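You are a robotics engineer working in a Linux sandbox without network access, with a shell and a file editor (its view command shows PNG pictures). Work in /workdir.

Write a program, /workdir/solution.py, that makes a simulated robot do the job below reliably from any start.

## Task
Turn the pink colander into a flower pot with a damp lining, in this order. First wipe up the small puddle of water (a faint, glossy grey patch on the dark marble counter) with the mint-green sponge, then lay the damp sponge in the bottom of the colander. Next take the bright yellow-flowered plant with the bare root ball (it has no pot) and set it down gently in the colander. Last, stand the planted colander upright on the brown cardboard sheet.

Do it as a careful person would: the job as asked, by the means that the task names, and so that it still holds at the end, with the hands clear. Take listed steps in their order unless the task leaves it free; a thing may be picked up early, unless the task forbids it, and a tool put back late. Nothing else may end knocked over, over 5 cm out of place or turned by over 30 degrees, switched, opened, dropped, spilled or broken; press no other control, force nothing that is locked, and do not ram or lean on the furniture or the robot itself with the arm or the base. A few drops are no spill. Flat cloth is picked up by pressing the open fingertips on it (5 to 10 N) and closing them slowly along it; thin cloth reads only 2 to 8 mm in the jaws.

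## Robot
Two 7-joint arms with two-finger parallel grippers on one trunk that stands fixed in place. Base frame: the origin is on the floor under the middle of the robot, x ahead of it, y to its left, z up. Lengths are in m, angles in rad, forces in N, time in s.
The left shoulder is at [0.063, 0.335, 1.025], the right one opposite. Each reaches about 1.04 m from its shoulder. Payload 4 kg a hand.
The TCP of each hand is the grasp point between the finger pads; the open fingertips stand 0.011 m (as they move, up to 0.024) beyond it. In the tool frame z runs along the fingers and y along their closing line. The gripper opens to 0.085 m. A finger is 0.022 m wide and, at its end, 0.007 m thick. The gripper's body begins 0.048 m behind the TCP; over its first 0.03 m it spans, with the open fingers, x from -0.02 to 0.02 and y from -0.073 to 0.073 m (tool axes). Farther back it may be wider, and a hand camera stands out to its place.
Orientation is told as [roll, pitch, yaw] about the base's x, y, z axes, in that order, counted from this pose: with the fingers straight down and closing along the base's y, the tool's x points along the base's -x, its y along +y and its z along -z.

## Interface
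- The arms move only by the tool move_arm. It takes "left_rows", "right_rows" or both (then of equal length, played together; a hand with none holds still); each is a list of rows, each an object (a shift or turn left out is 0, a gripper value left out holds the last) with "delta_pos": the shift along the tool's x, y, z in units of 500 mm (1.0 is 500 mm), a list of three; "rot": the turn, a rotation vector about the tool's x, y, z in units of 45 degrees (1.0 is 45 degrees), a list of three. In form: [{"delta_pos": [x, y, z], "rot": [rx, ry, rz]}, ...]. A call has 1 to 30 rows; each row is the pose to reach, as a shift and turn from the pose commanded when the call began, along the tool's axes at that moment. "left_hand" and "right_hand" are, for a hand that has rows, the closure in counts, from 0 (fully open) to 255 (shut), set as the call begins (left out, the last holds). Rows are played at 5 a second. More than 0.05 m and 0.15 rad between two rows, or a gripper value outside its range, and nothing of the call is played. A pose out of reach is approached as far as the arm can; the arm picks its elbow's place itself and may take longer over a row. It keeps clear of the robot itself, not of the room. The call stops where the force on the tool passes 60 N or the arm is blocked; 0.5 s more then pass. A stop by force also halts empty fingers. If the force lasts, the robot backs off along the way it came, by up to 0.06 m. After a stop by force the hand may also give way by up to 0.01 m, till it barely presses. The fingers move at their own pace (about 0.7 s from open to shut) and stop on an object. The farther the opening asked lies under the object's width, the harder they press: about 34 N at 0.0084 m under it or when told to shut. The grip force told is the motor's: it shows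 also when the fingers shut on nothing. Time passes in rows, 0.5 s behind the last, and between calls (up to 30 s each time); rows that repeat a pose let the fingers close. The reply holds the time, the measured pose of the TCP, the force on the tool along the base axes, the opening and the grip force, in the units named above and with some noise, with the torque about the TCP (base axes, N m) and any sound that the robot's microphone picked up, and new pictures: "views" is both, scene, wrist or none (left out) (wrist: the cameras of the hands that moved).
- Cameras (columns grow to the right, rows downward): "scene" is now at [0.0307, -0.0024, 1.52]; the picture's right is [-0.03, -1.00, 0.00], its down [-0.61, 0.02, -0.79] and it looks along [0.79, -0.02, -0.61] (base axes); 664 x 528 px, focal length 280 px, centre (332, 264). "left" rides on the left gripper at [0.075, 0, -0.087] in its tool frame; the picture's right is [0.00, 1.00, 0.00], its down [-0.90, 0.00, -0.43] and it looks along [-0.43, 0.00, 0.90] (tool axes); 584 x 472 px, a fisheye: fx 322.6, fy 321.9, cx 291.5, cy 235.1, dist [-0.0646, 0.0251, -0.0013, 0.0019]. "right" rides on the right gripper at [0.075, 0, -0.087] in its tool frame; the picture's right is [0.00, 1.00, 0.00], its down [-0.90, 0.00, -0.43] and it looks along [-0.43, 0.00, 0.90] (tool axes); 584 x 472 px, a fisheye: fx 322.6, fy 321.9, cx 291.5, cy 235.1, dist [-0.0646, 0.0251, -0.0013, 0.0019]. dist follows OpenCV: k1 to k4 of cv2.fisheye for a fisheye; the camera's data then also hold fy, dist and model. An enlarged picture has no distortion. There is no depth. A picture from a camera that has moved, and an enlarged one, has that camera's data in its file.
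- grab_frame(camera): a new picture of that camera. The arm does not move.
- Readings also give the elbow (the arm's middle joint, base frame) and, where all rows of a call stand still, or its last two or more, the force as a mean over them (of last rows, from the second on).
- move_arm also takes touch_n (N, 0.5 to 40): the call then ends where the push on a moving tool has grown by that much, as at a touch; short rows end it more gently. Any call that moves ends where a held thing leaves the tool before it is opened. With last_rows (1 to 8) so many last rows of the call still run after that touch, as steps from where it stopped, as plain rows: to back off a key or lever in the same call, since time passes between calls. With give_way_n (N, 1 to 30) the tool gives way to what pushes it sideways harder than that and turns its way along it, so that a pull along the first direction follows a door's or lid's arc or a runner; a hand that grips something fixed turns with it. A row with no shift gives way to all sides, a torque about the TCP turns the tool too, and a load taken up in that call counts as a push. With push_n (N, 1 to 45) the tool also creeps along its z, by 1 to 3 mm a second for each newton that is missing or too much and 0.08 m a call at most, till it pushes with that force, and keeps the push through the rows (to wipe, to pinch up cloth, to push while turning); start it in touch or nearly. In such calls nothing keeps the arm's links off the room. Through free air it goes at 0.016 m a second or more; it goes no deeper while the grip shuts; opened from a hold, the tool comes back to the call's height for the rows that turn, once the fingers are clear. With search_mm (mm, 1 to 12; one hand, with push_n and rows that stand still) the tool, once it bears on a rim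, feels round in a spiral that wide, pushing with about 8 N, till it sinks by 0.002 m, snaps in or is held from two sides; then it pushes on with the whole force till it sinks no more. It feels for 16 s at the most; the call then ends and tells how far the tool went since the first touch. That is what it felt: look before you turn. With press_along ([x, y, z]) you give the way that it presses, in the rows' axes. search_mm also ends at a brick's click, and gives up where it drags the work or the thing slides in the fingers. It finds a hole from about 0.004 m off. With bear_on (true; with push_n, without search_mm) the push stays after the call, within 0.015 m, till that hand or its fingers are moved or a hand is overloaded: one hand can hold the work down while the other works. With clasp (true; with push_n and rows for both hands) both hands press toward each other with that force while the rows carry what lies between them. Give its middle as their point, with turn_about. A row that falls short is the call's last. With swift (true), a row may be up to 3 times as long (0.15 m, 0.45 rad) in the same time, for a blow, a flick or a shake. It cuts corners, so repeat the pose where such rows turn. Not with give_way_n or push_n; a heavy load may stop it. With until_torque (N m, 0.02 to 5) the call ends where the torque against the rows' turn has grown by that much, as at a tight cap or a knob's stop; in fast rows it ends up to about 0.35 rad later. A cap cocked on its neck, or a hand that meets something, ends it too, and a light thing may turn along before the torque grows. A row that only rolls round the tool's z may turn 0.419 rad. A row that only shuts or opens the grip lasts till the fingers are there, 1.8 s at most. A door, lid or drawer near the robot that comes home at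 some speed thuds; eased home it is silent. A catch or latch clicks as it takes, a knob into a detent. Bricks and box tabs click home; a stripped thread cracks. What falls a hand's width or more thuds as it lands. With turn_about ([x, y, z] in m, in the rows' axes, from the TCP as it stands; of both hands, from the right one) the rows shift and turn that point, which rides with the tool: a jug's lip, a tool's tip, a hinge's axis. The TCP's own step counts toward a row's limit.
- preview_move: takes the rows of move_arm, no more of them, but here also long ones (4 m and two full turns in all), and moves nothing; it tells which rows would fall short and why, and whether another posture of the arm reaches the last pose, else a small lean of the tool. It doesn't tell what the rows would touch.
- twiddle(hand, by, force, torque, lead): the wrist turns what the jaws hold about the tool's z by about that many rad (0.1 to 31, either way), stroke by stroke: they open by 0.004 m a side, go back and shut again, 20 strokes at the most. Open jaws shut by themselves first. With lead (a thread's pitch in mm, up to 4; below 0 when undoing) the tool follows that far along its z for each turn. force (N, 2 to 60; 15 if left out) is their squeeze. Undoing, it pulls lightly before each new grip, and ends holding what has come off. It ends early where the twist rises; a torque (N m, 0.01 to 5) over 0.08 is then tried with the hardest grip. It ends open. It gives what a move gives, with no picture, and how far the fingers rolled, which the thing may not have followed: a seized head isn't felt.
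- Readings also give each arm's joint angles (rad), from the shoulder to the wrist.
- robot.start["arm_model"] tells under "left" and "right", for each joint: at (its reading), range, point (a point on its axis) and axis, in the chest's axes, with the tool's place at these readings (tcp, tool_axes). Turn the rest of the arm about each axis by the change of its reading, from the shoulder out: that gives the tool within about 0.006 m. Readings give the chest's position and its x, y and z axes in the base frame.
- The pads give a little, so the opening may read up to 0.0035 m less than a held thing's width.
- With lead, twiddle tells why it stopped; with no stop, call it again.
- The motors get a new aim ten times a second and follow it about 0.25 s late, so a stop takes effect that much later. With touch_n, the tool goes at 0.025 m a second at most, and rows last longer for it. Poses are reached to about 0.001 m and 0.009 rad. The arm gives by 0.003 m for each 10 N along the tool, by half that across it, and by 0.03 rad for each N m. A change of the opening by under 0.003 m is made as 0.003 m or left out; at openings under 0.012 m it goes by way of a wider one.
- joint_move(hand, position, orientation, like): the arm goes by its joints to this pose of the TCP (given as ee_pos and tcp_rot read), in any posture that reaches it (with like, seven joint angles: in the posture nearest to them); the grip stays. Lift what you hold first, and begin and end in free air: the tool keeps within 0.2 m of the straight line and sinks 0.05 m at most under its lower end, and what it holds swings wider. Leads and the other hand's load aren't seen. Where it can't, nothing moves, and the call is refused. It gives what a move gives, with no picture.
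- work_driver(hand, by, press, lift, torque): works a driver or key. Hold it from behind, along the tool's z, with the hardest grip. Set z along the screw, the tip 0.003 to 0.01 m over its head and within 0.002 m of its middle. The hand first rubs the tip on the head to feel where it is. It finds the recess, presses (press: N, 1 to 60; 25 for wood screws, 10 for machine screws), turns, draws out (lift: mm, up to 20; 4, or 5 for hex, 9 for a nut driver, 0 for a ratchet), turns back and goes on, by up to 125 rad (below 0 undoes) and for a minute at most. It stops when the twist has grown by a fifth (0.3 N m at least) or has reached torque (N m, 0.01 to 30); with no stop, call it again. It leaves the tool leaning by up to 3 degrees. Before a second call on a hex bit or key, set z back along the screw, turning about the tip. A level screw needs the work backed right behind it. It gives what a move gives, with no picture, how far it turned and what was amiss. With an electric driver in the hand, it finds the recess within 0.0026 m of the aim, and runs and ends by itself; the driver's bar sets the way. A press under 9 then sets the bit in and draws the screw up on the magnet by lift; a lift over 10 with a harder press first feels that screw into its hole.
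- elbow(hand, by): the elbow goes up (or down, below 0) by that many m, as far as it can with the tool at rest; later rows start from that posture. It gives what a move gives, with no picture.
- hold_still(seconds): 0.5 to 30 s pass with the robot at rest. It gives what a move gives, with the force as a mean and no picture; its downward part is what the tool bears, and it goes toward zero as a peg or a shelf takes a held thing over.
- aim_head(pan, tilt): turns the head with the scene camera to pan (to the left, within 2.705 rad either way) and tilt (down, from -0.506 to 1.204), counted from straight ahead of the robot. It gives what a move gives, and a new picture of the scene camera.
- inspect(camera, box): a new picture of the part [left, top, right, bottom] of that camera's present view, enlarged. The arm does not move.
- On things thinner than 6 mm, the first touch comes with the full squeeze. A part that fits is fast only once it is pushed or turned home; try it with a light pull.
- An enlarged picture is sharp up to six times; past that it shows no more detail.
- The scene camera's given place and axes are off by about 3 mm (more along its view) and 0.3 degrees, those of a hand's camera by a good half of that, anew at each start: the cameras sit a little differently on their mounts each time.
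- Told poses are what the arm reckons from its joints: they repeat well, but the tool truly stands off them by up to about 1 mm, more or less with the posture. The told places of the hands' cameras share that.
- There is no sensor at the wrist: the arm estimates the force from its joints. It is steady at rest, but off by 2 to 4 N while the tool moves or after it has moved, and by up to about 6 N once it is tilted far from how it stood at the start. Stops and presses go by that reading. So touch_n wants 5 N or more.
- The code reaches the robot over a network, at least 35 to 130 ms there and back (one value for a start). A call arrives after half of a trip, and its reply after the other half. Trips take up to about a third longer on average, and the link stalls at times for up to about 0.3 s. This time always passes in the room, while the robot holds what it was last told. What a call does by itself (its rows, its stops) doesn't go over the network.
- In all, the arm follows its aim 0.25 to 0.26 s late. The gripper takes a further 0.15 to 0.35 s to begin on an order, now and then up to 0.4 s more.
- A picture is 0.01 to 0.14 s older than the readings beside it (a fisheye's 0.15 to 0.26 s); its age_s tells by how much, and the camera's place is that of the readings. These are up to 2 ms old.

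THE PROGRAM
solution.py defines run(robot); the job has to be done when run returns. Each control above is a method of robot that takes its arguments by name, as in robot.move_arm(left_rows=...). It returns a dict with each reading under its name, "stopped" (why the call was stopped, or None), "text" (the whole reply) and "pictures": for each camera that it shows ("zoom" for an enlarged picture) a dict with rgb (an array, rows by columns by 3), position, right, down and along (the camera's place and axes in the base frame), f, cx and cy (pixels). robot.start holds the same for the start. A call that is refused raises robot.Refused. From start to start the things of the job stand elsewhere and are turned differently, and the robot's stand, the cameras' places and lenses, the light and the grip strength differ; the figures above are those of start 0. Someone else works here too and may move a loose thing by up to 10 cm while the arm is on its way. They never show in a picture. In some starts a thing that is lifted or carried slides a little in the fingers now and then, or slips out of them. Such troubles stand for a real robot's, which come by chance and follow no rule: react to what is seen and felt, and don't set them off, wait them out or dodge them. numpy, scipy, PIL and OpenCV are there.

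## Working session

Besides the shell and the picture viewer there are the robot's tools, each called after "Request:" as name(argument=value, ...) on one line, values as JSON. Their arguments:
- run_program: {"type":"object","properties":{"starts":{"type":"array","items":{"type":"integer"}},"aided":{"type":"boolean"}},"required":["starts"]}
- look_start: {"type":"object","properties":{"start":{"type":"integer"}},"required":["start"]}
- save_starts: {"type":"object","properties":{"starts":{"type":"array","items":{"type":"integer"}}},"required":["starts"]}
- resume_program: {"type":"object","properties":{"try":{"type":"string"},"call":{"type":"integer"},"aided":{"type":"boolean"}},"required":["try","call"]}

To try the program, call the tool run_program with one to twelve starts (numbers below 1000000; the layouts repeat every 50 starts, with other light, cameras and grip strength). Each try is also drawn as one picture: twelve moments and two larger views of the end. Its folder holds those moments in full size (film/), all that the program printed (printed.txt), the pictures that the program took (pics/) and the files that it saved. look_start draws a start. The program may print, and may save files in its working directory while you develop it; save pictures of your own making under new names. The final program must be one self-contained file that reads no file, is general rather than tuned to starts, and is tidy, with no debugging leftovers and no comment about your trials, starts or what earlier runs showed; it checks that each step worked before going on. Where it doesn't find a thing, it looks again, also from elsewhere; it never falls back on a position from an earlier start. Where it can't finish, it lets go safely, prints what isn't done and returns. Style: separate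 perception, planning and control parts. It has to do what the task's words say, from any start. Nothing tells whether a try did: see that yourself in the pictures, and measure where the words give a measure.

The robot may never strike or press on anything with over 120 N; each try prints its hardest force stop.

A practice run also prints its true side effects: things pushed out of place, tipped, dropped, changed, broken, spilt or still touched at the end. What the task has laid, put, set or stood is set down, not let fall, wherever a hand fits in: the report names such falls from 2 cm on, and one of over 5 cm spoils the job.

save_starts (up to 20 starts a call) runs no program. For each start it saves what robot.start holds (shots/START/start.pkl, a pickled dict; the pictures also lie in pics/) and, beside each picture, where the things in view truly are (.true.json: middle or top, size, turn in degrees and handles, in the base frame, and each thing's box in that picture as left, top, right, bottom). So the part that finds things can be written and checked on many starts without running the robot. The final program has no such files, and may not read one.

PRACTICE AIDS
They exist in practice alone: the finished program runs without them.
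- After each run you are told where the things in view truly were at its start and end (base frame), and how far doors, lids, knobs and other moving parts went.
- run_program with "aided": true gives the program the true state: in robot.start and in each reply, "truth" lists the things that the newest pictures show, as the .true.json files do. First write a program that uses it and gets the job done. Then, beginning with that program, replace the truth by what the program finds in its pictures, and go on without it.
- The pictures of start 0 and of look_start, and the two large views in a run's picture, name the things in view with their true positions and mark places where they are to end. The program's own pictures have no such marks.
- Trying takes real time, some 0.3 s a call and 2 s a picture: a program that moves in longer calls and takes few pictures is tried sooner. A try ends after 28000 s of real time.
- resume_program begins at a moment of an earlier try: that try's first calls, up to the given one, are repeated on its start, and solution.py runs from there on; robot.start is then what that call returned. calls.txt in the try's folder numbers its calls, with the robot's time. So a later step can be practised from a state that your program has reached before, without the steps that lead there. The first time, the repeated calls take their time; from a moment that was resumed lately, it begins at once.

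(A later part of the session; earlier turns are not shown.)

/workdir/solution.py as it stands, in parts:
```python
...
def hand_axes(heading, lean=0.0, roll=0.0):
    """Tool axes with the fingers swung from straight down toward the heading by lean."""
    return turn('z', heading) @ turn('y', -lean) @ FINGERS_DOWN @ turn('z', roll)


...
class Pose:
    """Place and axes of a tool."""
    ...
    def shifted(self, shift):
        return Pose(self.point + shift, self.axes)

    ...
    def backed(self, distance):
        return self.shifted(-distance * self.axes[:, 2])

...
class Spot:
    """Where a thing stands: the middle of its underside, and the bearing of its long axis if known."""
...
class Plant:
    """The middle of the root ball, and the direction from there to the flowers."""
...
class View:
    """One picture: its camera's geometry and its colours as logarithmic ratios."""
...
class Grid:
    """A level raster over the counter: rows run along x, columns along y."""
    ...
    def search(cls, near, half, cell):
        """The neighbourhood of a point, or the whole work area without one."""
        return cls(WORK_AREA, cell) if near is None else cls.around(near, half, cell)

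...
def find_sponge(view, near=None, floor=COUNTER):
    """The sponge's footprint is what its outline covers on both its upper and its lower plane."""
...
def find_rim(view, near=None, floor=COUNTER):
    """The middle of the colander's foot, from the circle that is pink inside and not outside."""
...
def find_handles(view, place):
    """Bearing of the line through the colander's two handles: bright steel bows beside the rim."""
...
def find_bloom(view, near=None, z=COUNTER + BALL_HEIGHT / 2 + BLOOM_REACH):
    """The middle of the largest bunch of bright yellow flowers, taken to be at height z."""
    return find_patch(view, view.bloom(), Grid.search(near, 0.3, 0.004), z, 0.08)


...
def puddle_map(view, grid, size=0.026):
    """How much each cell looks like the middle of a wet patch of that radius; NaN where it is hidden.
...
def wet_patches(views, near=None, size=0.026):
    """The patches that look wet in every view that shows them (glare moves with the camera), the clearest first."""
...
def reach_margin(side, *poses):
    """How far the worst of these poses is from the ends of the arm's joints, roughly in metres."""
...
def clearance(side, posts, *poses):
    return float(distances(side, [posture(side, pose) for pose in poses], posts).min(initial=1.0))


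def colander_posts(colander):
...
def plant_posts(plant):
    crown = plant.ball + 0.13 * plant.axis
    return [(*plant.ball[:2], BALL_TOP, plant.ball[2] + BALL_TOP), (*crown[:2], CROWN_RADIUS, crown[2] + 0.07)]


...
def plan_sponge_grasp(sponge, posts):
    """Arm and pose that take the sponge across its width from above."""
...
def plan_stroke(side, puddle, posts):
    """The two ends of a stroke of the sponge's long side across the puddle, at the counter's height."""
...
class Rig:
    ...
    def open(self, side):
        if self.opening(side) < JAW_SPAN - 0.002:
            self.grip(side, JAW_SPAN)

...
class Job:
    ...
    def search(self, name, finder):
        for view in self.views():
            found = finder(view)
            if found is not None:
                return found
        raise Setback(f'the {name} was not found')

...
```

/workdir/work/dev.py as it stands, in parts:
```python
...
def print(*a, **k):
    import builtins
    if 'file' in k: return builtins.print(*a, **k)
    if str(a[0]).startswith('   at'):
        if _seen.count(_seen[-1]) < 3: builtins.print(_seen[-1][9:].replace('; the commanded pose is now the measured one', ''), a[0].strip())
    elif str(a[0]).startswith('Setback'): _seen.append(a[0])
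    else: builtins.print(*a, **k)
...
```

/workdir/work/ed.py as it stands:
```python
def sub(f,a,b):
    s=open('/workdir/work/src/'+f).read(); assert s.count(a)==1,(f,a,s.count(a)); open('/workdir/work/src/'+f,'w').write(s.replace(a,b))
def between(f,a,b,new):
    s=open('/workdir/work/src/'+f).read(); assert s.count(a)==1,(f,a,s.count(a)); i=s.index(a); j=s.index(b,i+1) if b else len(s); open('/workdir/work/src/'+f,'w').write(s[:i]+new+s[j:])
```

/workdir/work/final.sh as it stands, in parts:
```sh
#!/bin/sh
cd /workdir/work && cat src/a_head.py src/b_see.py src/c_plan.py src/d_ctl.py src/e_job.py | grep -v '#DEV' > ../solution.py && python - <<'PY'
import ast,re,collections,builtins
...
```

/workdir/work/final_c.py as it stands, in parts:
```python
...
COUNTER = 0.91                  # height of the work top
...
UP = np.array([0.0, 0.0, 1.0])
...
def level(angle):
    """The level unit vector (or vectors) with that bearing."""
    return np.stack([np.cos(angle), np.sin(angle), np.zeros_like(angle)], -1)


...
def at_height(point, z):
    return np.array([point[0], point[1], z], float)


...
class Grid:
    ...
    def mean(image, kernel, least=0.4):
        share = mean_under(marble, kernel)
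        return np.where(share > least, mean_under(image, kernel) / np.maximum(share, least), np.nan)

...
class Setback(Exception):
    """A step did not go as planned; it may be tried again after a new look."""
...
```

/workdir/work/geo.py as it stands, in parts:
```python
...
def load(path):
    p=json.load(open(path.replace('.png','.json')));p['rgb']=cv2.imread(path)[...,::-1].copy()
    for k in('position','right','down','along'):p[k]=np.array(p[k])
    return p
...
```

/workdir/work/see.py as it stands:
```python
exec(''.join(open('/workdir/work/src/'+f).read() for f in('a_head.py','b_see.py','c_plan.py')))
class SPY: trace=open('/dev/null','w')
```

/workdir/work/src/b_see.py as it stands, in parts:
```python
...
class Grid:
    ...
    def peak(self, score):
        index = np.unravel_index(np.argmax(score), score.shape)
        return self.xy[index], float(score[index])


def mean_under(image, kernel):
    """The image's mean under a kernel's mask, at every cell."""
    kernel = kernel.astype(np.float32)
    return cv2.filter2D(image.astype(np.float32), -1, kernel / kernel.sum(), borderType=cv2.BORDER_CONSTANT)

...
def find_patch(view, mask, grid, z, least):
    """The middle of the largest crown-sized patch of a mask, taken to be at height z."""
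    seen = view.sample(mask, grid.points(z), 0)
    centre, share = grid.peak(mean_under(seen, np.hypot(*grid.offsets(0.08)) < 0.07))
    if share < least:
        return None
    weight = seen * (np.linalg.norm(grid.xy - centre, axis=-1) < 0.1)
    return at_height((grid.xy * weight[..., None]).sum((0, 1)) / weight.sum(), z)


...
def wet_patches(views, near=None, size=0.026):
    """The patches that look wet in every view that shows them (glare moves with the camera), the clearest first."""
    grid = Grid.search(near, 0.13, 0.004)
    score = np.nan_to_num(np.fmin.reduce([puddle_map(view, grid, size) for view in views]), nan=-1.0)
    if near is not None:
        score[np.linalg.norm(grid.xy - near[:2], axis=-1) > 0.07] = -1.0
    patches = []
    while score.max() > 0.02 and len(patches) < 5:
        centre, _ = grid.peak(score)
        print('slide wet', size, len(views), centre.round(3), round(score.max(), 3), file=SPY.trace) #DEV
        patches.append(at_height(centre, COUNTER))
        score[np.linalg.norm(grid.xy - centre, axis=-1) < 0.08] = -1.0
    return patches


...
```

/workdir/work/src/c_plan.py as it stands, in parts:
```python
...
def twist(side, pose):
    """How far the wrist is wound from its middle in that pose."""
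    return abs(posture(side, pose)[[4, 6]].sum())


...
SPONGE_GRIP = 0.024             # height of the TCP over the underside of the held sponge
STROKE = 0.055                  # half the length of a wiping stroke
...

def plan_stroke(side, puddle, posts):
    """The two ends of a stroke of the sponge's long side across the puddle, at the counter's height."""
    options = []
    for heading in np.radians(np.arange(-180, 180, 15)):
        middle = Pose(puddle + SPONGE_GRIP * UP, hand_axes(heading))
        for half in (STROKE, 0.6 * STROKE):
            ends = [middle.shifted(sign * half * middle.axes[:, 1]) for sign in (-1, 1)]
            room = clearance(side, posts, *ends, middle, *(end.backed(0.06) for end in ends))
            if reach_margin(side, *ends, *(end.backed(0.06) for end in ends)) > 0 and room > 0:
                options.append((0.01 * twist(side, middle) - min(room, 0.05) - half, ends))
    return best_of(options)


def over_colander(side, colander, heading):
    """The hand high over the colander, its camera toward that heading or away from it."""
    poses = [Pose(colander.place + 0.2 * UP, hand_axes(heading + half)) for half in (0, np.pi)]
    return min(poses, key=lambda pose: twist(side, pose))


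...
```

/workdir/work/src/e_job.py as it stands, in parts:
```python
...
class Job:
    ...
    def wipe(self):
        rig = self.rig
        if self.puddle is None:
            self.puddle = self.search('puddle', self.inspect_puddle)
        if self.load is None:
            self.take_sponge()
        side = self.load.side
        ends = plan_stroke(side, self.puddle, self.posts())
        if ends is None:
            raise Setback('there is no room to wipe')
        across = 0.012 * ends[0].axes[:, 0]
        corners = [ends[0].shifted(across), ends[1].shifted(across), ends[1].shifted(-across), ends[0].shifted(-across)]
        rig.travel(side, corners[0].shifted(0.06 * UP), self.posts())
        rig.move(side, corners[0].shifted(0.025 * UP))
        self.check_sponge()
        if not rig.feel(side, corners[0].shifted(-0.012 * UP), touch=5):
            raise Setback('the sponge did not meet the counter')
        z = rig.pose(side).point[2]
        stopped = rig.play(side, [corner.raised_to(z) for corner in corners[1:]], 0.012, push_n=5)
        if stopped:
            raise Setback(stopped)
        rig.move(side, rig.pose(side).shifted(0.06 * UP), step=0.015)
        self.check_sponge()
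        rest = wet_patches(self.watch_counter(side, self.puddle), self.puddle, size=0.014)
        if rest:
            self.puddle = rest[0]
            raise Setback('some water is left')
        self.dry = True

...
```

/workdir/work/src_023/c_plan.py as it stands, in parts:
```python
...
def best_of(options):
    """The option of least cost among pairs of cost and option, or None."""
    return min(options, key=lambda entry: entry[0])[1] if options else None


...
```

View /workdir/work/a.png

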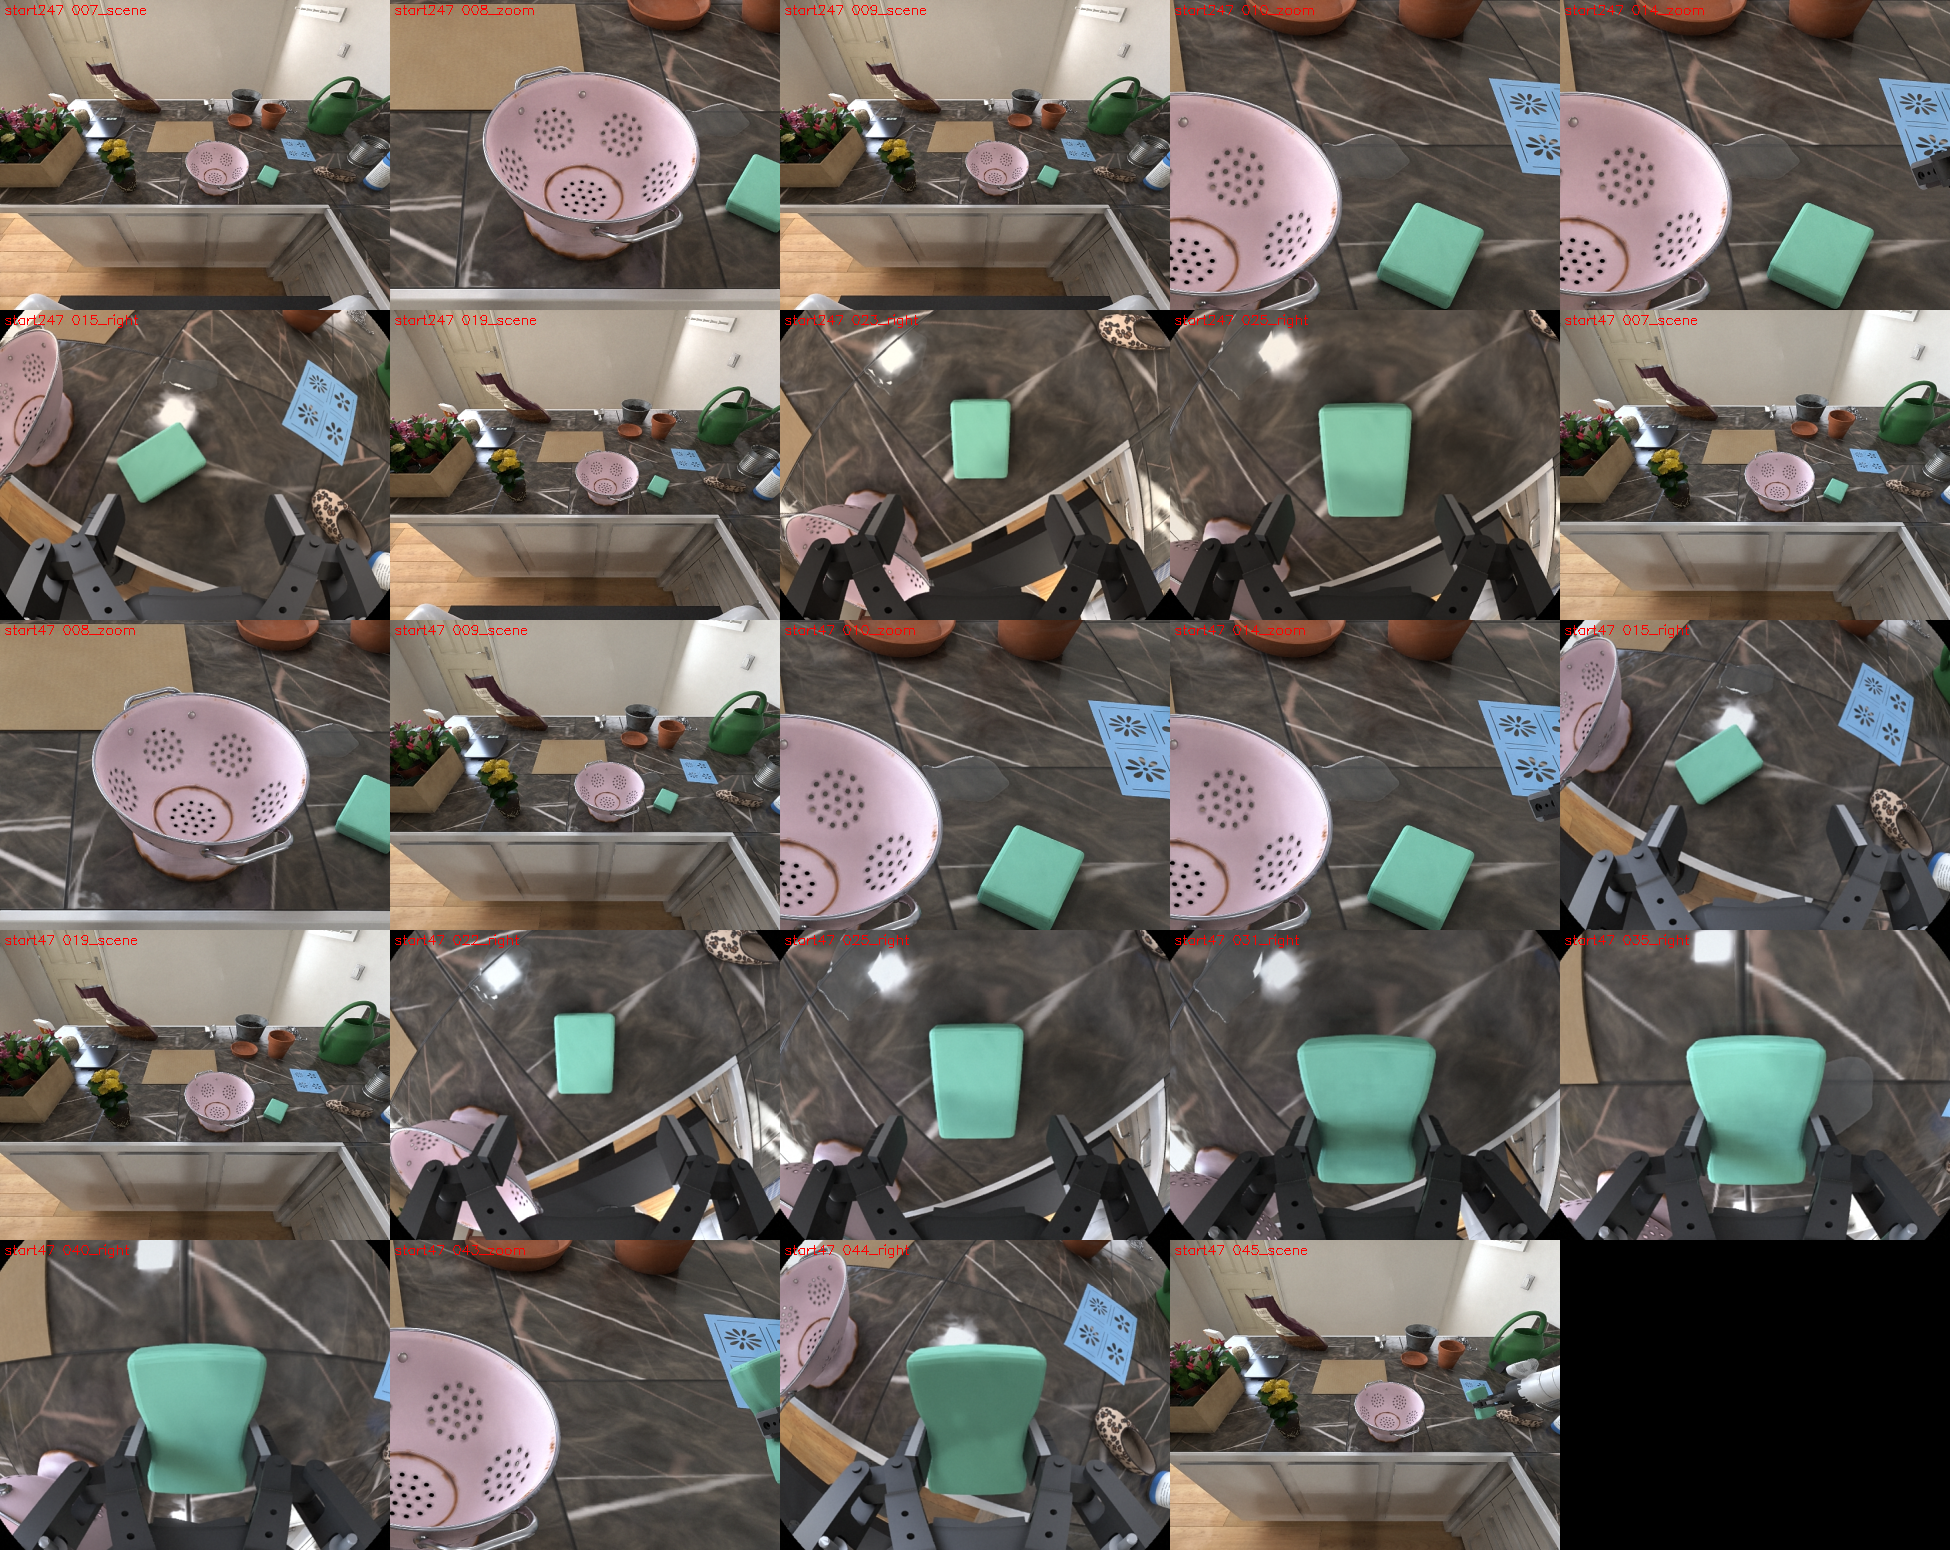

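```bash
cd /workdir/work; cat > /tmp/s.py <<'E'
import sys,json,numpy as np
sys.path.insert(0,'/workdir')
from PIL import Image
import solution as S
def V(run,name):
    p=json.load(open(f'/workdir/runs/{run}/pics/{name}.json')); p['rgb']=np.array(Image.open(f'/workdir/runs/{run}/pics/{name}.png').convert('RGB')); return S.View(p)
for R in ('072_start247','067_start47'):
    r=S.wet_patches([V(R,'009_scene')]); print(R,r)
    pud=S.wet_patches([V(R,'014_zoom'),V(R,'015_right')],r[0])[0]; print('puddle',pud)
    c=S.find_rim(V(R,'008_zoom'),S.find_rim(V(R,'007_scene'))); col=S.Spot(c,S.find_handles(V(R,'008_zoom'),c)); print(col)
    b=S.find_bloom(V(R,'007_scene')); posts=S.colander_posts(col)+S.plant_posts(S.Plant(b-S.BLOOM_REACH*S.UP,S.UP))
    print('plan',S.plan_stroke('right',pud,posts), S.plan_sponge_grasp(S.find_sponge(V(R,'019_scene')),posts)[0])
    for heading in np.radians(np.arange(-45,60,15)):
        middle=S.Pose(pud+S.SPONGE_GRIP*S.UP,S.hand_axes(heading))
        for half in (S.STROKE,.6*S.STROKE):
            ends=[middle.shifted(s*half*middle.axes[:,1]) for s in(-1,1)]
            print(round(np.degrees(heading)),half,'room %.3f'%S.clearance('right',posts,*ends,middle,*(e.backed(.06) for e in ends)),'reach %.3f'%S.reach_margin('right',*ends,*(e.backed(.06) for e in ends)),end=' | ')
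        print()
E
python /tmp/s.py; cat t7.py | head -30; cat ../runs/072_start247/calls.txt | sed -n 10,35p
```

```text
072_start247 [array([ 0.712, -0.3  ,  0.91 ])]
puddle [ 0.73  -0.314  0.91 ]
Spot(place=array([ 0.53626128, -0.08405333,  0.91      ]), yaw=0.3839724354387525)
plan None right
-45 0.055 room 0.096 reach -0.039 | -45 0.033 room 0.124 reach -0.023 | 
-30 0.055 room 0.106 reach -0.029 | -30 0.033 room 0.118 reach -0.017 | 
-15 0.055 room 0.103 reach -0.017 | -15 0.033 room 0.115 reach -0.010 | 
0 0.055 room 0.086 reach -0.004 | 0 0.033 room 0.098 reach -0.002 | 
15 0.055 room 0.065 reach -0.015 | 15 0.033 room 0.082 reach -0.009 | 
30 0.055 room 0.052 reach -0.027 | 30 0.033 room 0.073 reach -0.016 | 
45 0.055 room 0.050 reach -0.037 | 45 0.033 room 0.072 reach -0.022 | 
067_start47 [array([ 0.704, -0.312,  0.91 ])]
puddle [ 0.694 -0.302  0.91 ]
Spot(place=array([ 0.52618949, -0.08508635,  0.91      ]), yaw=0.3665191429188092)
plan [Pose(point=array([ 0.694, -0.247,  0.934]), axes=array([[ 1.,  0.,  0.],
       [ 0., -1.,  0.],
       [ 0.,  0., -1.]])), Pose(point=array([ 0.694, -0.357,  0.934]), axes=array([[ 1.,  0.,  0.],
       [ 0., -1.,  0.],
       [ 0.,  0., -1.]]))] right
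-45 0.055 room 0.098 reach -0.007 | -45 0.033 room 0.098 reach 0.009 | 
-30 0.055 room 0.085 reach 0.003 | -30 0.033 room 0.091 reach 0.015 | 
-15 0.055 room 0.076 reach 0.015 | -15 0.033 room 0.088 reach 0.022 | 
0 0.055 room 0.057 reach 0.027 | 0 0.033 room 0.070 reach 0.030 | 
15 0.055 room 0.036 reach 0.019 | 15 0.033 room 0.054 reach 0.024 | 
30 0.055 room 0.024 reach 0.007 | 30 0.033 room 0.046 reach 0.017 | 
45 0.055 room 0.024 reach -0.004 | 45 0.033 room 0.046 reach 0.011 | 
import sys
from data import *
from see import *
ims=[];names=[]
import glob
for d in sorted(glob.glob(f'/workdir/runs/{sys.argv[1]}_*'),key=lambda s:int(s.split('start')[1])):
    P=pics(d,'wipe.watch_counter')
    Z=[p for p in P if p['cam']=='zoom']; H=[p for p in P if p['cam']!='zoom']
    for p in (Z[-2],Z[-1],H[-2],H[-1]):
        im=p['rgb'].astype(np.float32)
        im=np.clip(im*1.6,0,255)
        ims.append(im);names.append(p['run'][4:]+p['cam'][0])
sheet(ims[:24],4,380,names[:24]); sheet(ims[24:],4,380,names[24:],path='/workdir/work/b.png')
10 25.6 s joint_move
11 25.7 s inspect
12 25.8 s grab_frame
13 27.9 s joint_move
14 32.1 s joint_move
15 33.2 s aim_head
16 36.3 s joint_move
17 38.7 s joint_move
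18 38.8 s grab_frame
19 41.8 s move_arm
20 41.9 s grab_frame
21 42.9 s move_arm
22 45.1 s move_arm
23 47.2 s move_arm
24 48.5 s move_arm
25 48.6 s grab_frame
26 51.5 s move_arm
27 52.6 s aim_head
28 52.8 s inspect
29 55.9 s move_arm
30 57.0 s aim_head
31 57.3 s inspect
32 58.7 s aim_head
33 59.0 s inspect
34 60.4 s aim_head
35 60.7 s inspect
```

```bash
cd /workdir/work; cat > t44.py <<'E'
# puddle estimates of all runs: per view and joint
import sys,os,pickle,numpy as np,glob,json,cv2
os.environ['OMP_NUM_THREADS']='1'
sys.path.insert(0,'/workdir')
from PIL import Image
import solution as S
from multiprocessing import Pool
cv2.setNumThreads(1)
def V(f):
    p=json.load(open(f[:-4]+'.json')); p['rgb']=np.array(Image.open(f).convert('RGB')); return S.View(p)
def one(d):
    F=sorted(glob.glob(d+'/pics/*.png'))[3:14]
    K=[f.split('_')[-1][:-4] for f in F]
    if K[:6]!=['scene','zoom','scene','zoom','zoom','right'] : return None
    scene,zoom,hand=V(F[2]),V(F[4]),V(F[5])
    r=S.wet_patches([scene]); sp=S.find_sponge(scene)
    if not r or sp is None: return None
    g=S.Grid.search(r[0],0.13,0.004)
    return os.path.basename(d),sp.place,r[0],g.xy,S.puddle_map(zoom,g),S.puddle_map(hand,g),F[4],F[5]
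if __name__=='__main__':
    D={}
    for d in sorted(glob.glob('/workdir/runs/0*_start*')):
        if int(os.path.basename(d)[:3])>=40 and os.path.exists(d+'/pics/000_scene.png') and len(glob.glob(d+'/pics/01*_right.png')): D[d.split('_')[-1]]=d
    R=[r for r in Pool(2).map(one,list(D.values()),1) if r]
    pickle.dump(R,open('/tmp/pud.pkl','wb')); print(len(D),len(R))
E
time python t44.py; cat > t45.py <<'E'
import pickle,numpy as np
R=pickle.load(open('/tmp/pud.pkl','rb'))
R.sort(key=lambda r:(int(r[0].split('start')[1])%50,r[0]))
def pk(xy,m,near):
    m=np.nan_to_num(m,nan=-1.); m[np.linalg.norm(xy-near[:2],axis=-1)>.07]=-1; i=np.unravel_index(m.argmax(),m.shape); return xy[i],m[i]
for n,sp,r,xy,z,h,*_ in R:
    a,sa=pk(xy,z,r);b,sb=pk(xy,h,r);c,sc=pk(xy,np.fmin(z,h),r)
    print(n[4:].ljust(9),'min',c.round(3),'%.3f'%sc,'head',((a-c)*1e3).round(),'%.3f'%sa,'hand',((b-c)*1e3).round(),'%.3f'%sb,'rel',((c-sp[:2])*1e3).round())
E
python t45.py
```

```text
90 88
start0    min [ 0.702 -0.394] 0.041 head [  0. -20.] 0.072 hand [0. 0.] 0.041 rel [146.  27.]
start50   min [ 0.702 -0.402] 0.048 head [-8. -4.] 0.070 hand [0. 0.] 0.048 rel [153.  12.]
start1    min [ 0.702 -0.346] 0.037 head [-4. -4.] 0.063 hand [0. 0.] 0.037 rel [150.  23.]
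start51   min [ 0.694 -0.354] 0.046 head [-8.  0.] 0.059 hand [4. 0.] 0.047 rel [153.  16.]
start101  min [ 0.698 -0.35 ] 0.040 head [0. 8.] 0.063 hand [0. 0.] 0.040 rel [145.  12.]
start2    min [ 0.65  -0.346] 0.049 head [-4.  0.] 0.062 hand [0. 0.] 0.049 rel [150.  20.]
start52   min [ 0.646 -0.354] 0.045 head [4. 4.] 0.060 hand [0. 0.] 0.045 rel [142.  15.]
start3    min [ 0.642 -0.298] 0.053 head [4. 4.] 0.056 hand [12.  4.] 0.042 rel [144.  18.]
start53   min [ 0.65  -0.294] 0.035 head [ 8. -4.] 0.054 hand [-4. -4.] 0.040 rel [140.  27.]
start4    min [ 0.698 -0.35 ] 0.043 head [0. 4.] 0.061 hand [0. 0.] 0.043 rel [148.  17.]
start104  min [ 0.702 -0.346] 0.043 head [-4. -4.] 0.061 hand [0. 4.] 0.043 rel [152.  25.]
start54   min [ 0.694 -0.346] 0.039 head [ 4. -8.] 0.059 hand [12.  4.] 0.036 rel [140.  26.]
start5    min [ 0.698 -0.398] 0.034 head [ 4. -8.] 0.065 hand [0. 0.] 0.034 rel [139.  21.]
start55   min [ 0.698 -0.398] 0.031 head [ 12. -16.] 0.070 hand [0. 0.] 0.031 rel [140.  23.]
start6    min [ 0.686 -0.342] 0.035 head [ 4. -4.] 0.059 hand [ 8. -4.] 0.035 rel [141.  26.]
start56   min [ 0.698 -0.346] 0.045 head [ 0. -4.] 0.062 hand [0. 0.] 0.048 rel [145.  23.]
start7    min [ 0.65  -0.402] 0.042 head [ 4. -4.] 0.062 hand [-4.  4.] 0.056 rel [142.  22.]
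start8    min [ 0.65 -0.35] 0.045 head [-8.  4.] 0.062 hand [4. 4.] 0.046 rel [153.  16.]
start58   min [ 0.65  -0.346] 0.050 head [-4.  0.] 0.060 hand [0. 0.] 0.050 rel [153.  22.]
start108  min [ 0.654 -0.35 ] 0.038 head [ 4. -4.] 0.060 hand [-4.  0.] 0.043 rel [142.  22.]
start9    min [ 0.638 -0.338] 0.047 head [ 4. -4.] 0.063 hand [20. -4.] 0.038 rel [141.  26.]
start59   min [ 0.646 -0.35 ] 0.048 head [0. 4.] 0.062 hand [0. 0.] 0.048 rel [145.  16.]
start10   min [ 0.65 -0.35] 0.046 head [ 4. -4.] 0.065 hand [-4.  0.] 0.054 rel [145.  24.]
start60   min [ 0.646 -0.346] 0.048 head [ 0. -8.] 0.064 hand [0. 0.] 0.050 rel [144.  27.]
start11   min [ 0.59  -0.282] 0.060 head [0. 0.] 0.060 hand [ 12. -16.] 0.039 rel [142.  23.]
start61   min [ 0.598 -0.302] 0.037 head [ 0. 12.] 0.060 hand [0. 0.] 0.037 rel [144.  10.]
start12   min [ 0.59  -0.342] 0.069 head [0. 0.] 0.069 hand [12. -4.] 0.054 rel [144.  23.]
start112  min [ 0.598 -0.35 ] 0.047 head [4. 4.] 0.060 hand [-4.  0.] 0.056 rel [144.  17.]
start62   min [ 0.602 -0.346] 0.058 head [0. 4.] 0.067 hand [0. 0.] 0.058 rel [147.  19.]
start63   min [ 0.702 -0.31 ] 0.051 head [-4.  8.] 0.064 hand [-4. 12.] 0.036 rel [147.  14.]
start14   min [ 0.65 -0.31] 0.053 head [12. -8.] 0.060 hand [ 0. 20.] 0.026 rel [142.  12.]
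start64   min [ 0.642 -0.302] 0.060 head [0. 0.] 0.060 hand [8. 4.] 0.044 rel [143.  18.]
start65   min [ 0.59  -0.346] 0.055 head [4. 8.] 0.063 hand [12.  0.] 0.049 rel [141.  14.]
start115  min [ 0.602 -0.346] 0.051 head [0. 4.] 0.062 hand [-4. -4.] 0.053 rel [146.  16.]
start66   min [ 0.654 -0.346] 0.041 head [-8.  0.] 0.065 hand [0. 0.] 0.041 rel [153.  23.]
start17   min [ 0.65 -0.35] 0.040 head [4. 0.] 0.062 hand [0. 0.] 0.040 rel [148.  19.]
start67   min [ 0.634 -0.342] 0.064 head [0. 0.] 0.064 hand [16. -4.] 0.048 rel [142.  23.]
start18   min [ 0.694 -0.394] 0.065 head [ 0. -4.] 0.069 hand [12.  0.] 0.047 rel [144.  23.]
start68   min [ 0.698 -0.398] 0.039 head [-4. -8.] 0.060 hand [0. 0.] 0.044 rel [148.  28.]
start118  min [ 0.702 -0.394] 0.041 head [ 0. -4.] 0.067 hand [-4. -4.] 0.044 rel [147.  24.]
start19   min [ 0.598 -0.298] 0.035 head [0. 0.] 0.061 hand [0. 0.] 0.035 rel [145.  19.]
start20   min [ 0.642 -0.294] 0.041 head [ 4. -4.] 0.060 hand [12.  0.] 0.034 rel [141.  24.]
start70   min [ 0.638 -0.298] 0.043 head [8. 8.] 0.062 hand [12.  4.] 0.038 rel [139.  13.]
start21   min [ 0.642 -0.338] 0.064 head [0. 0.] 0.064 hand [12. -8.] 0.051 rel [144.  21.]
start22   min [ 0.59 -0.29] 0.060 head [0. 0.] 0.060 hand [12. -4.] 0.040 rel [141.  20.]
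start122  min [ 0.59  -0.298] 0.056 head [0. 0.] 0.056 hand [12.  4.] 0.047 rel [143.  18.]
start23   min [ 0.602 -0.394] 0.047 head [ 0. -4.] 0.064 hand [0. 0.] 0.047 rel [145.  22.]
start24   min [ 0.65  -0.346] 0.041 head [-4. -4.] 0.067 hand [0. 0.] 0.041 rel [147.  25.]
start75   min [ 0.594 -0.354] 0.047 head [8. 8.] 0.063 hand [0. 4.] 0.057 rel [141.  13.]
start25   min [ 0.594 -0.35 ] 0.043 head [-4. -4.] 0.057 hand [4. 4.] 0.058 rel [149.  23.]
start26   min [ 0.61 -0.41] 0.044 head [-4.  8.] 0.066 hand [-12.  12.] 0.056 rel [150.  11.]
start76   min [ 0.602 -0.402] 0.049 head [-4.  0.] 0.067 hand [0. 0.] 0.049 rel [150.  19.]
start27   min [ 0.654 -0.346] 0.041 head [-4. -4.] 0.064 hand [0. 0.] 0.041 rel [150.  25.]
start28   min [ 0.698 -0.35 ] 0.036 head [ 0. -4.] 0.060 hand [0. 0.] 0.036 rel [146.  22.]
start78   min [ 0.69  -0.346] 0.061 head [4. 4.] 0.062 hand [8. 0.] 0.049 rel [143.  18.]
start29   min [ 0.598 -0.398] 0.051 head [-4.  8.] 0.065 hand [0. 0.] 0.051 rel [149.  14.]
start30   min [ 0.698 -0.302] 0.026 head [ 16. -24.] 0.059 hand [0. 0.] 0.026 rel [139.  23.]
start31   min [ 0.702 -0.346] 0.053 head [-12.   0.] 0.062 hand [0. 0.] 0.053 rel [155.  18.]
start32   min [ 0.69  -0.302] 0.053 head [4. 4.] 0.059 hand [8. 4.] 0.041 rel [141.  17.]
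start33   min [ 0.602 -0.346] 0.049 head [ 0. -4.] 0.061 hand [0. 0.] 0.052 rel [145.  22.]
start34   min [ 0.606 -0.346] 0.042 head [-8. -4.] 0.061 hand [0. 0.] 0.042 rel [151.  21.]
start35   min [ 0.65  -0.346] 0.044 head [0. 4.] 0.060 hand [0. 0.] 0.044 rel [146.  19.]
start36   min [ 0.686 -0.35 ] 0.089 head [0. 0.] 0.089 hand [16.  4.] 0.036 rel [141.  13.]
start37   min [ 0.674 -0.374] 0.049 head [0. 0.] 0.049 hand [-16.  24.] 0.042 rel [163.  -1.]
start38   min [ 0.702 -0.294] 0.038 head [ 0. -8.] 0.062 hand [0. 0.] 0.040 rel [149.  29.]
start238  min [ 0.69  -0.294] 0.063 head [0. 0.] 0.063 hand [ 8. -4.] 0.036 rel [143.  21.]
start39   min [ 0.598 -0.298] 0.037 head [ 0. -4.] 0.063 hand [0. 0.] 0.037 rel [142.  24.]
start239  min [ 0.59  -0.298] 0.037 head [8. 8.] 0.059 hand [8. 0.] 0.037 rel [140.  16.]
start40   min [ 0.65 -0.35] 0.044 head [0. 0.] 0.061 hand [0. 0.] 0.044 rel [147.  21.]
start240  min [ 0.638 -0.346] 0.065 head [0. 0.] 0.065 hand [12.  0.] 0.044 rel [143.  22.]
start41   min [ 0.69  -0.298] 0.060 head [0. 0.] 0.060 hand [8. 8.] 0.035 rel [145.  20.]
start241  min [ 0.694 -0.302] 0.044 head [0. 0.] 0.060 hand [0. 0.] 0.044 rel [144.  19.]
start42   min [ 0.602 -0.346] 0.049 head [-8.  0.] 0.064 hand [0. 0.] 0.049 rel [154.  20.]
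start242  min [ 0.602 -0.346] 0.046 head [-8. -4.] 0.069 hand [0. 0.] 0.056 rel [152.  25.]
start43   min [ 0.602 -0.346] 0.049 head [-8.  0.] 0.062 hand [0. 0.] 0.049 rel [153.  20.]
start243  min [ 0.598 -0.354] 0.046 head [4. 8.] 0.059 hand [0. 0.] 0.046 rel [146.  14.]
start44   min [ 0.654 -0.398] 0.049 head [-8. -4.] 0.061 hand [0. 0.] 0.049 rel [154.  26.]
start244  min [ 0.654 -0.398] 0.043 head [0. 0.] 0.061 hand [-8.  0.] 0.053 rel [148.  19.]
start45   min [ 0.65  -0.398] 0.048 head [-12.  -4.] 0.063 hand [0. 0.] 0.048 rel [153.  22.]
start245  min [ 0.65  -0.394] 0.053 head [-8.  0.] 0.067 hand [0. 0.] 0.053 rel [152.  18.]
start46   min [ 0.694 -0.39 ] 0.042 head [ 4. -8.] 0.064 hand [ 8. -4.] 0.037 rel [141.  27.]
start246  min [ 0.698 -0.398] 0.050 head [-8. -4.] 0.060 hand [4. 4.] 0.050 rel [150.  22.]
start47   min [ 0.694 -0.302] 0.060 head [ 4. -8.] 0.067 hand [8. 4.] 0.035 rel [142.  20.]
start247  min [ 0.73  -0.314] 0.031 head [-20.   4.] 0.068 hand [-28.  20.] 0.030 rel [167.   7.]
start48   min [ 0.586 -0.298] 0.041 head [8. 4.] 0.059 hand [12.  4.] 0.036 rel [138.  17.]
start248  min [ 0.598 -0.298] 0.043 head [-4.  0.] 0.062 hand [0. 0.] 0.043 rel [147.  21.]
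start49   min [ 0.698 -0.394] 0.051 head [-4. -8.] 0.066 hand [0. 0.] 0.052 rel [149.  27.]
start249  min [ 0.698 -0.394] 0.040 head [  0. -12.] 0.063 hand [0. 0.] 0.041 rel [147.  31.]
real	0m11.293s
user	0m20.613s
sys	0m1.055s
```

```bash
cd /workdir/work; cat > t46.py <<'E'
import pickle,numpy as np,warnings
warnings.simplefilter('ignore')
R=pickle.load(open('/tmp/pud.pkl','rb'))
def pk(xy,m,near,r=.07):
    m=np.nan_to_num(m,nan=-1.); m[np.linalg.norm(xy-near[:2],axis=-1)>r]=-1; return xy[np.unravel_index(m.argmax(),m.shape)]
def cen(xy,w,near,r):
    w=np.nan_to_num(w)*(np.linalg.norm(xy-near,axis=-1)<r); return (xy*w[...,None]).sum((0,1))/w.sum()
E={}
for n,sp,r,xy,z,h,*_ in R:
    T=np.round((sp[:2]+[.145,.02])/.05)*.05
    c=pk(xy,np.fmin(z,h),r)
    for k,v in dict(min=c,head=pk(xy,z,r),mean=pk(xy,np.nanmean([z,h],0),c,.04),max=pk(xy,np.fmax(z,h),c,.04),
        cen_min=cen(xy,np.maximum(np.fmin(z,h),0),c,.04),cen_sum=cen(xy,np.fmax(z,0)**2+np.fmax(h,0)**2,c,.04),cen_max=cen(xy,np.fmax(np.fmax(z,h),0)**2,c,.04)).items(): E.setdefault(k,[]).append(v-T)
for k,e in E.items():
    e=np.array(e)*1e3; d=np.linalg.norm(e,axis=1); o=np.argsort(d)[-3:]
    print(k,e.mean(0).round(1),e.std(0).round(1),[(R[i][0][9:],round(d[i])) for i in o])
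E
python t46.py
```

```text
min [-2.3  2. ] [6.9 5.5] [('11', 21), ('247', 33), ('37', 34)]
head [-2.7  0.7] [6.5 7.1] [('14', 22), ('30', 30), ('37', 34)]
mean [-1.6  1. ] [6.3 6.5] [('11', 21), ('30', 30), ('37', 34)]
max [-2.6  0.8] [6.5 7.1] [('14', 22), ('30', 30), ('37', 34)]
cen_min [0.6 0.2] [4.  3.8] [('11', 14), ('247', 15), ('37', 19)]
cen_sum [ 1.5 -1.6] [4.  4.5] [('55', 18), ('37', 21), ('30', 23)]
cen_max [ 1.4 -1.6] [4.3 4.8] [('55', 18), ('37', 21), ('30', 23)]
```

```bash
cd /workdir/work; grep -n "slide wet" -B6 -A5 src/b_see.py; cat > /tmp/e.py <<'E'
from ed import *
sub('b_see.py',"        patches.append(at_height(centre, COUNTER))\n","        patches.append(at_height(grid.middle(np.maximum(score, 0), centre, 0.04), COUNTER))\n")
sub('b_see.py',"""        return self.xy[index], float(score[index])
""","""        return self.xy[index], float(score[index])

    def middle(self, weight, near, radius):
        \"\"\"The weighted mean of the cells round a point.\"\"\"
        weight = weight * (np.linalg.norm(self.xy - near, axis=-1) < radius)
        return (self.xy * weight[..., None]).sum((0, 1)) / weight.sum()
""")
sub('b_see.py',"""    if share < least:
        return None
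    weight = seen * (np.linalg.norm(grid.xy - centre, axis=-1) < 0.1)
    return at_height((grid.xy * weight[..., None]).sum((0, 1)) / weight.sum(), z)
""","""    return None if share < least else at_height(grid.middle(seen, centre, 0.1), z)
""")
between('c_plan.py','def plan_stroke(','def over_colander(','''def plan_stroke(side, puddle, posts):
    """The two ends of a stroke of the sponge's long side across the puddle, off its middle only if need be."""
    options = []
    for off in (0.0, -0.015, 0.015, -0.03, 0.03, -0.045, 0.045):
        for heading in np.radians(np.arange(-180, 180, 15)):
            middle = Pose(puddle + off * level(heading) + SPONGE_GRIP * UP, hand_axes(heading))
            for half in (STROKE, 0.6 * STROKE):
                ends = [middle.shifted(sign * half * middle.axes[:, 1]) for sign in (-1, 1)]
                room = clearance(side, posts, *ends, middle, *(end.backed(0.06) for end in ends))
                if reach_margin(side, *ends, *(end.backed(0.06) for end in ends)) > 0 and room > 0:
                    options.append((0.01 * twist(side, middle) - min(room, 0.05) - half, ends))
        if options:
            break
    return best_of(options)


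''')
sub('e_job.py',"""        if ends is None:
            raise Setback('there is no room to wipe')""","""        if ends is None:
            self.puddle = None
            raise Setback('there is no room to wipe')""")
E
PYTHONPATH=. python /tmp/e.py; ./final.sh; python /tmp/s.py | grep -v "^-\?[0-9]"; python t38.py 072_start239 50 400 zoom; cp a.png b.png; python t38.py 072_start243 50 500 zoom
```

```text
514-    score = np.nan_to_num(np.fmin.reduce([puddle_map(view, grid, size) for view in views]), nan=-1.0)
515-    if near is not None:
516-        score[np.linalg.norm(grid.xy - near[:2], axis=-1) > 0.07] = -1.0
517-    patches = []
518-    while score.max() > 0.02 and len(patches) < 5:
519-        centre, _ = grid.peak(score)
520:        print('slide wet', size, len(views), centre.round(3), round(score.max(), 3), file=SPY.trace) #DEV
521-        patches.append(at_height(centre, COUNTER))
522-        score[np.linalg.norm(grid.xy - centre, axis=-1) < 0.08] = -1.0
523-    return patches
524-
525-
undefined []
1700 lines
puddle [ 0.71229446 -0.30820105  0.91      ]
Spot(place=array([ 0.53626128, -0.08405333,  0.91      ]), yaw=0.3839724354387525)
plan [Pose(point=array([ 0.71229446, -0.25320105,  0.934     ]), axes=array([[ 1.,  0.,  0.],
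       [ 0., -1.,  0.],
       [ 0.,  0., -1.]])), Pose(point=array([ 0.71229446, -0.36320105,  0.934     ]), axes=array([[ 1.,  0.,  0.],
       [ 0., -1.,  0.],
       [ 0.,  0., -1.]]))] right
puddle [ 0.70073393 -0.29908994  0.91      ]
Spot(place=array([ 0.52618949, -0.08508635,  0.91      ]), yaw=0.3665191429188092)
plan [Pose(point=array([ 0.70073393, -0.24408994,  0.934     ]), axes=array([[ 1.,  0.,  0.],
       [ 0., -1.,  0.],
       [ 0.,  0., -1.]])), Pose(point=array([ 0.70073393, -0.35408994,  0.934     ]), axes=array([[ 1.,  0.,  0.],
       [ 0., -1.,  0.],
       [ 0.,  0., -1.]]))] right
18
23
```

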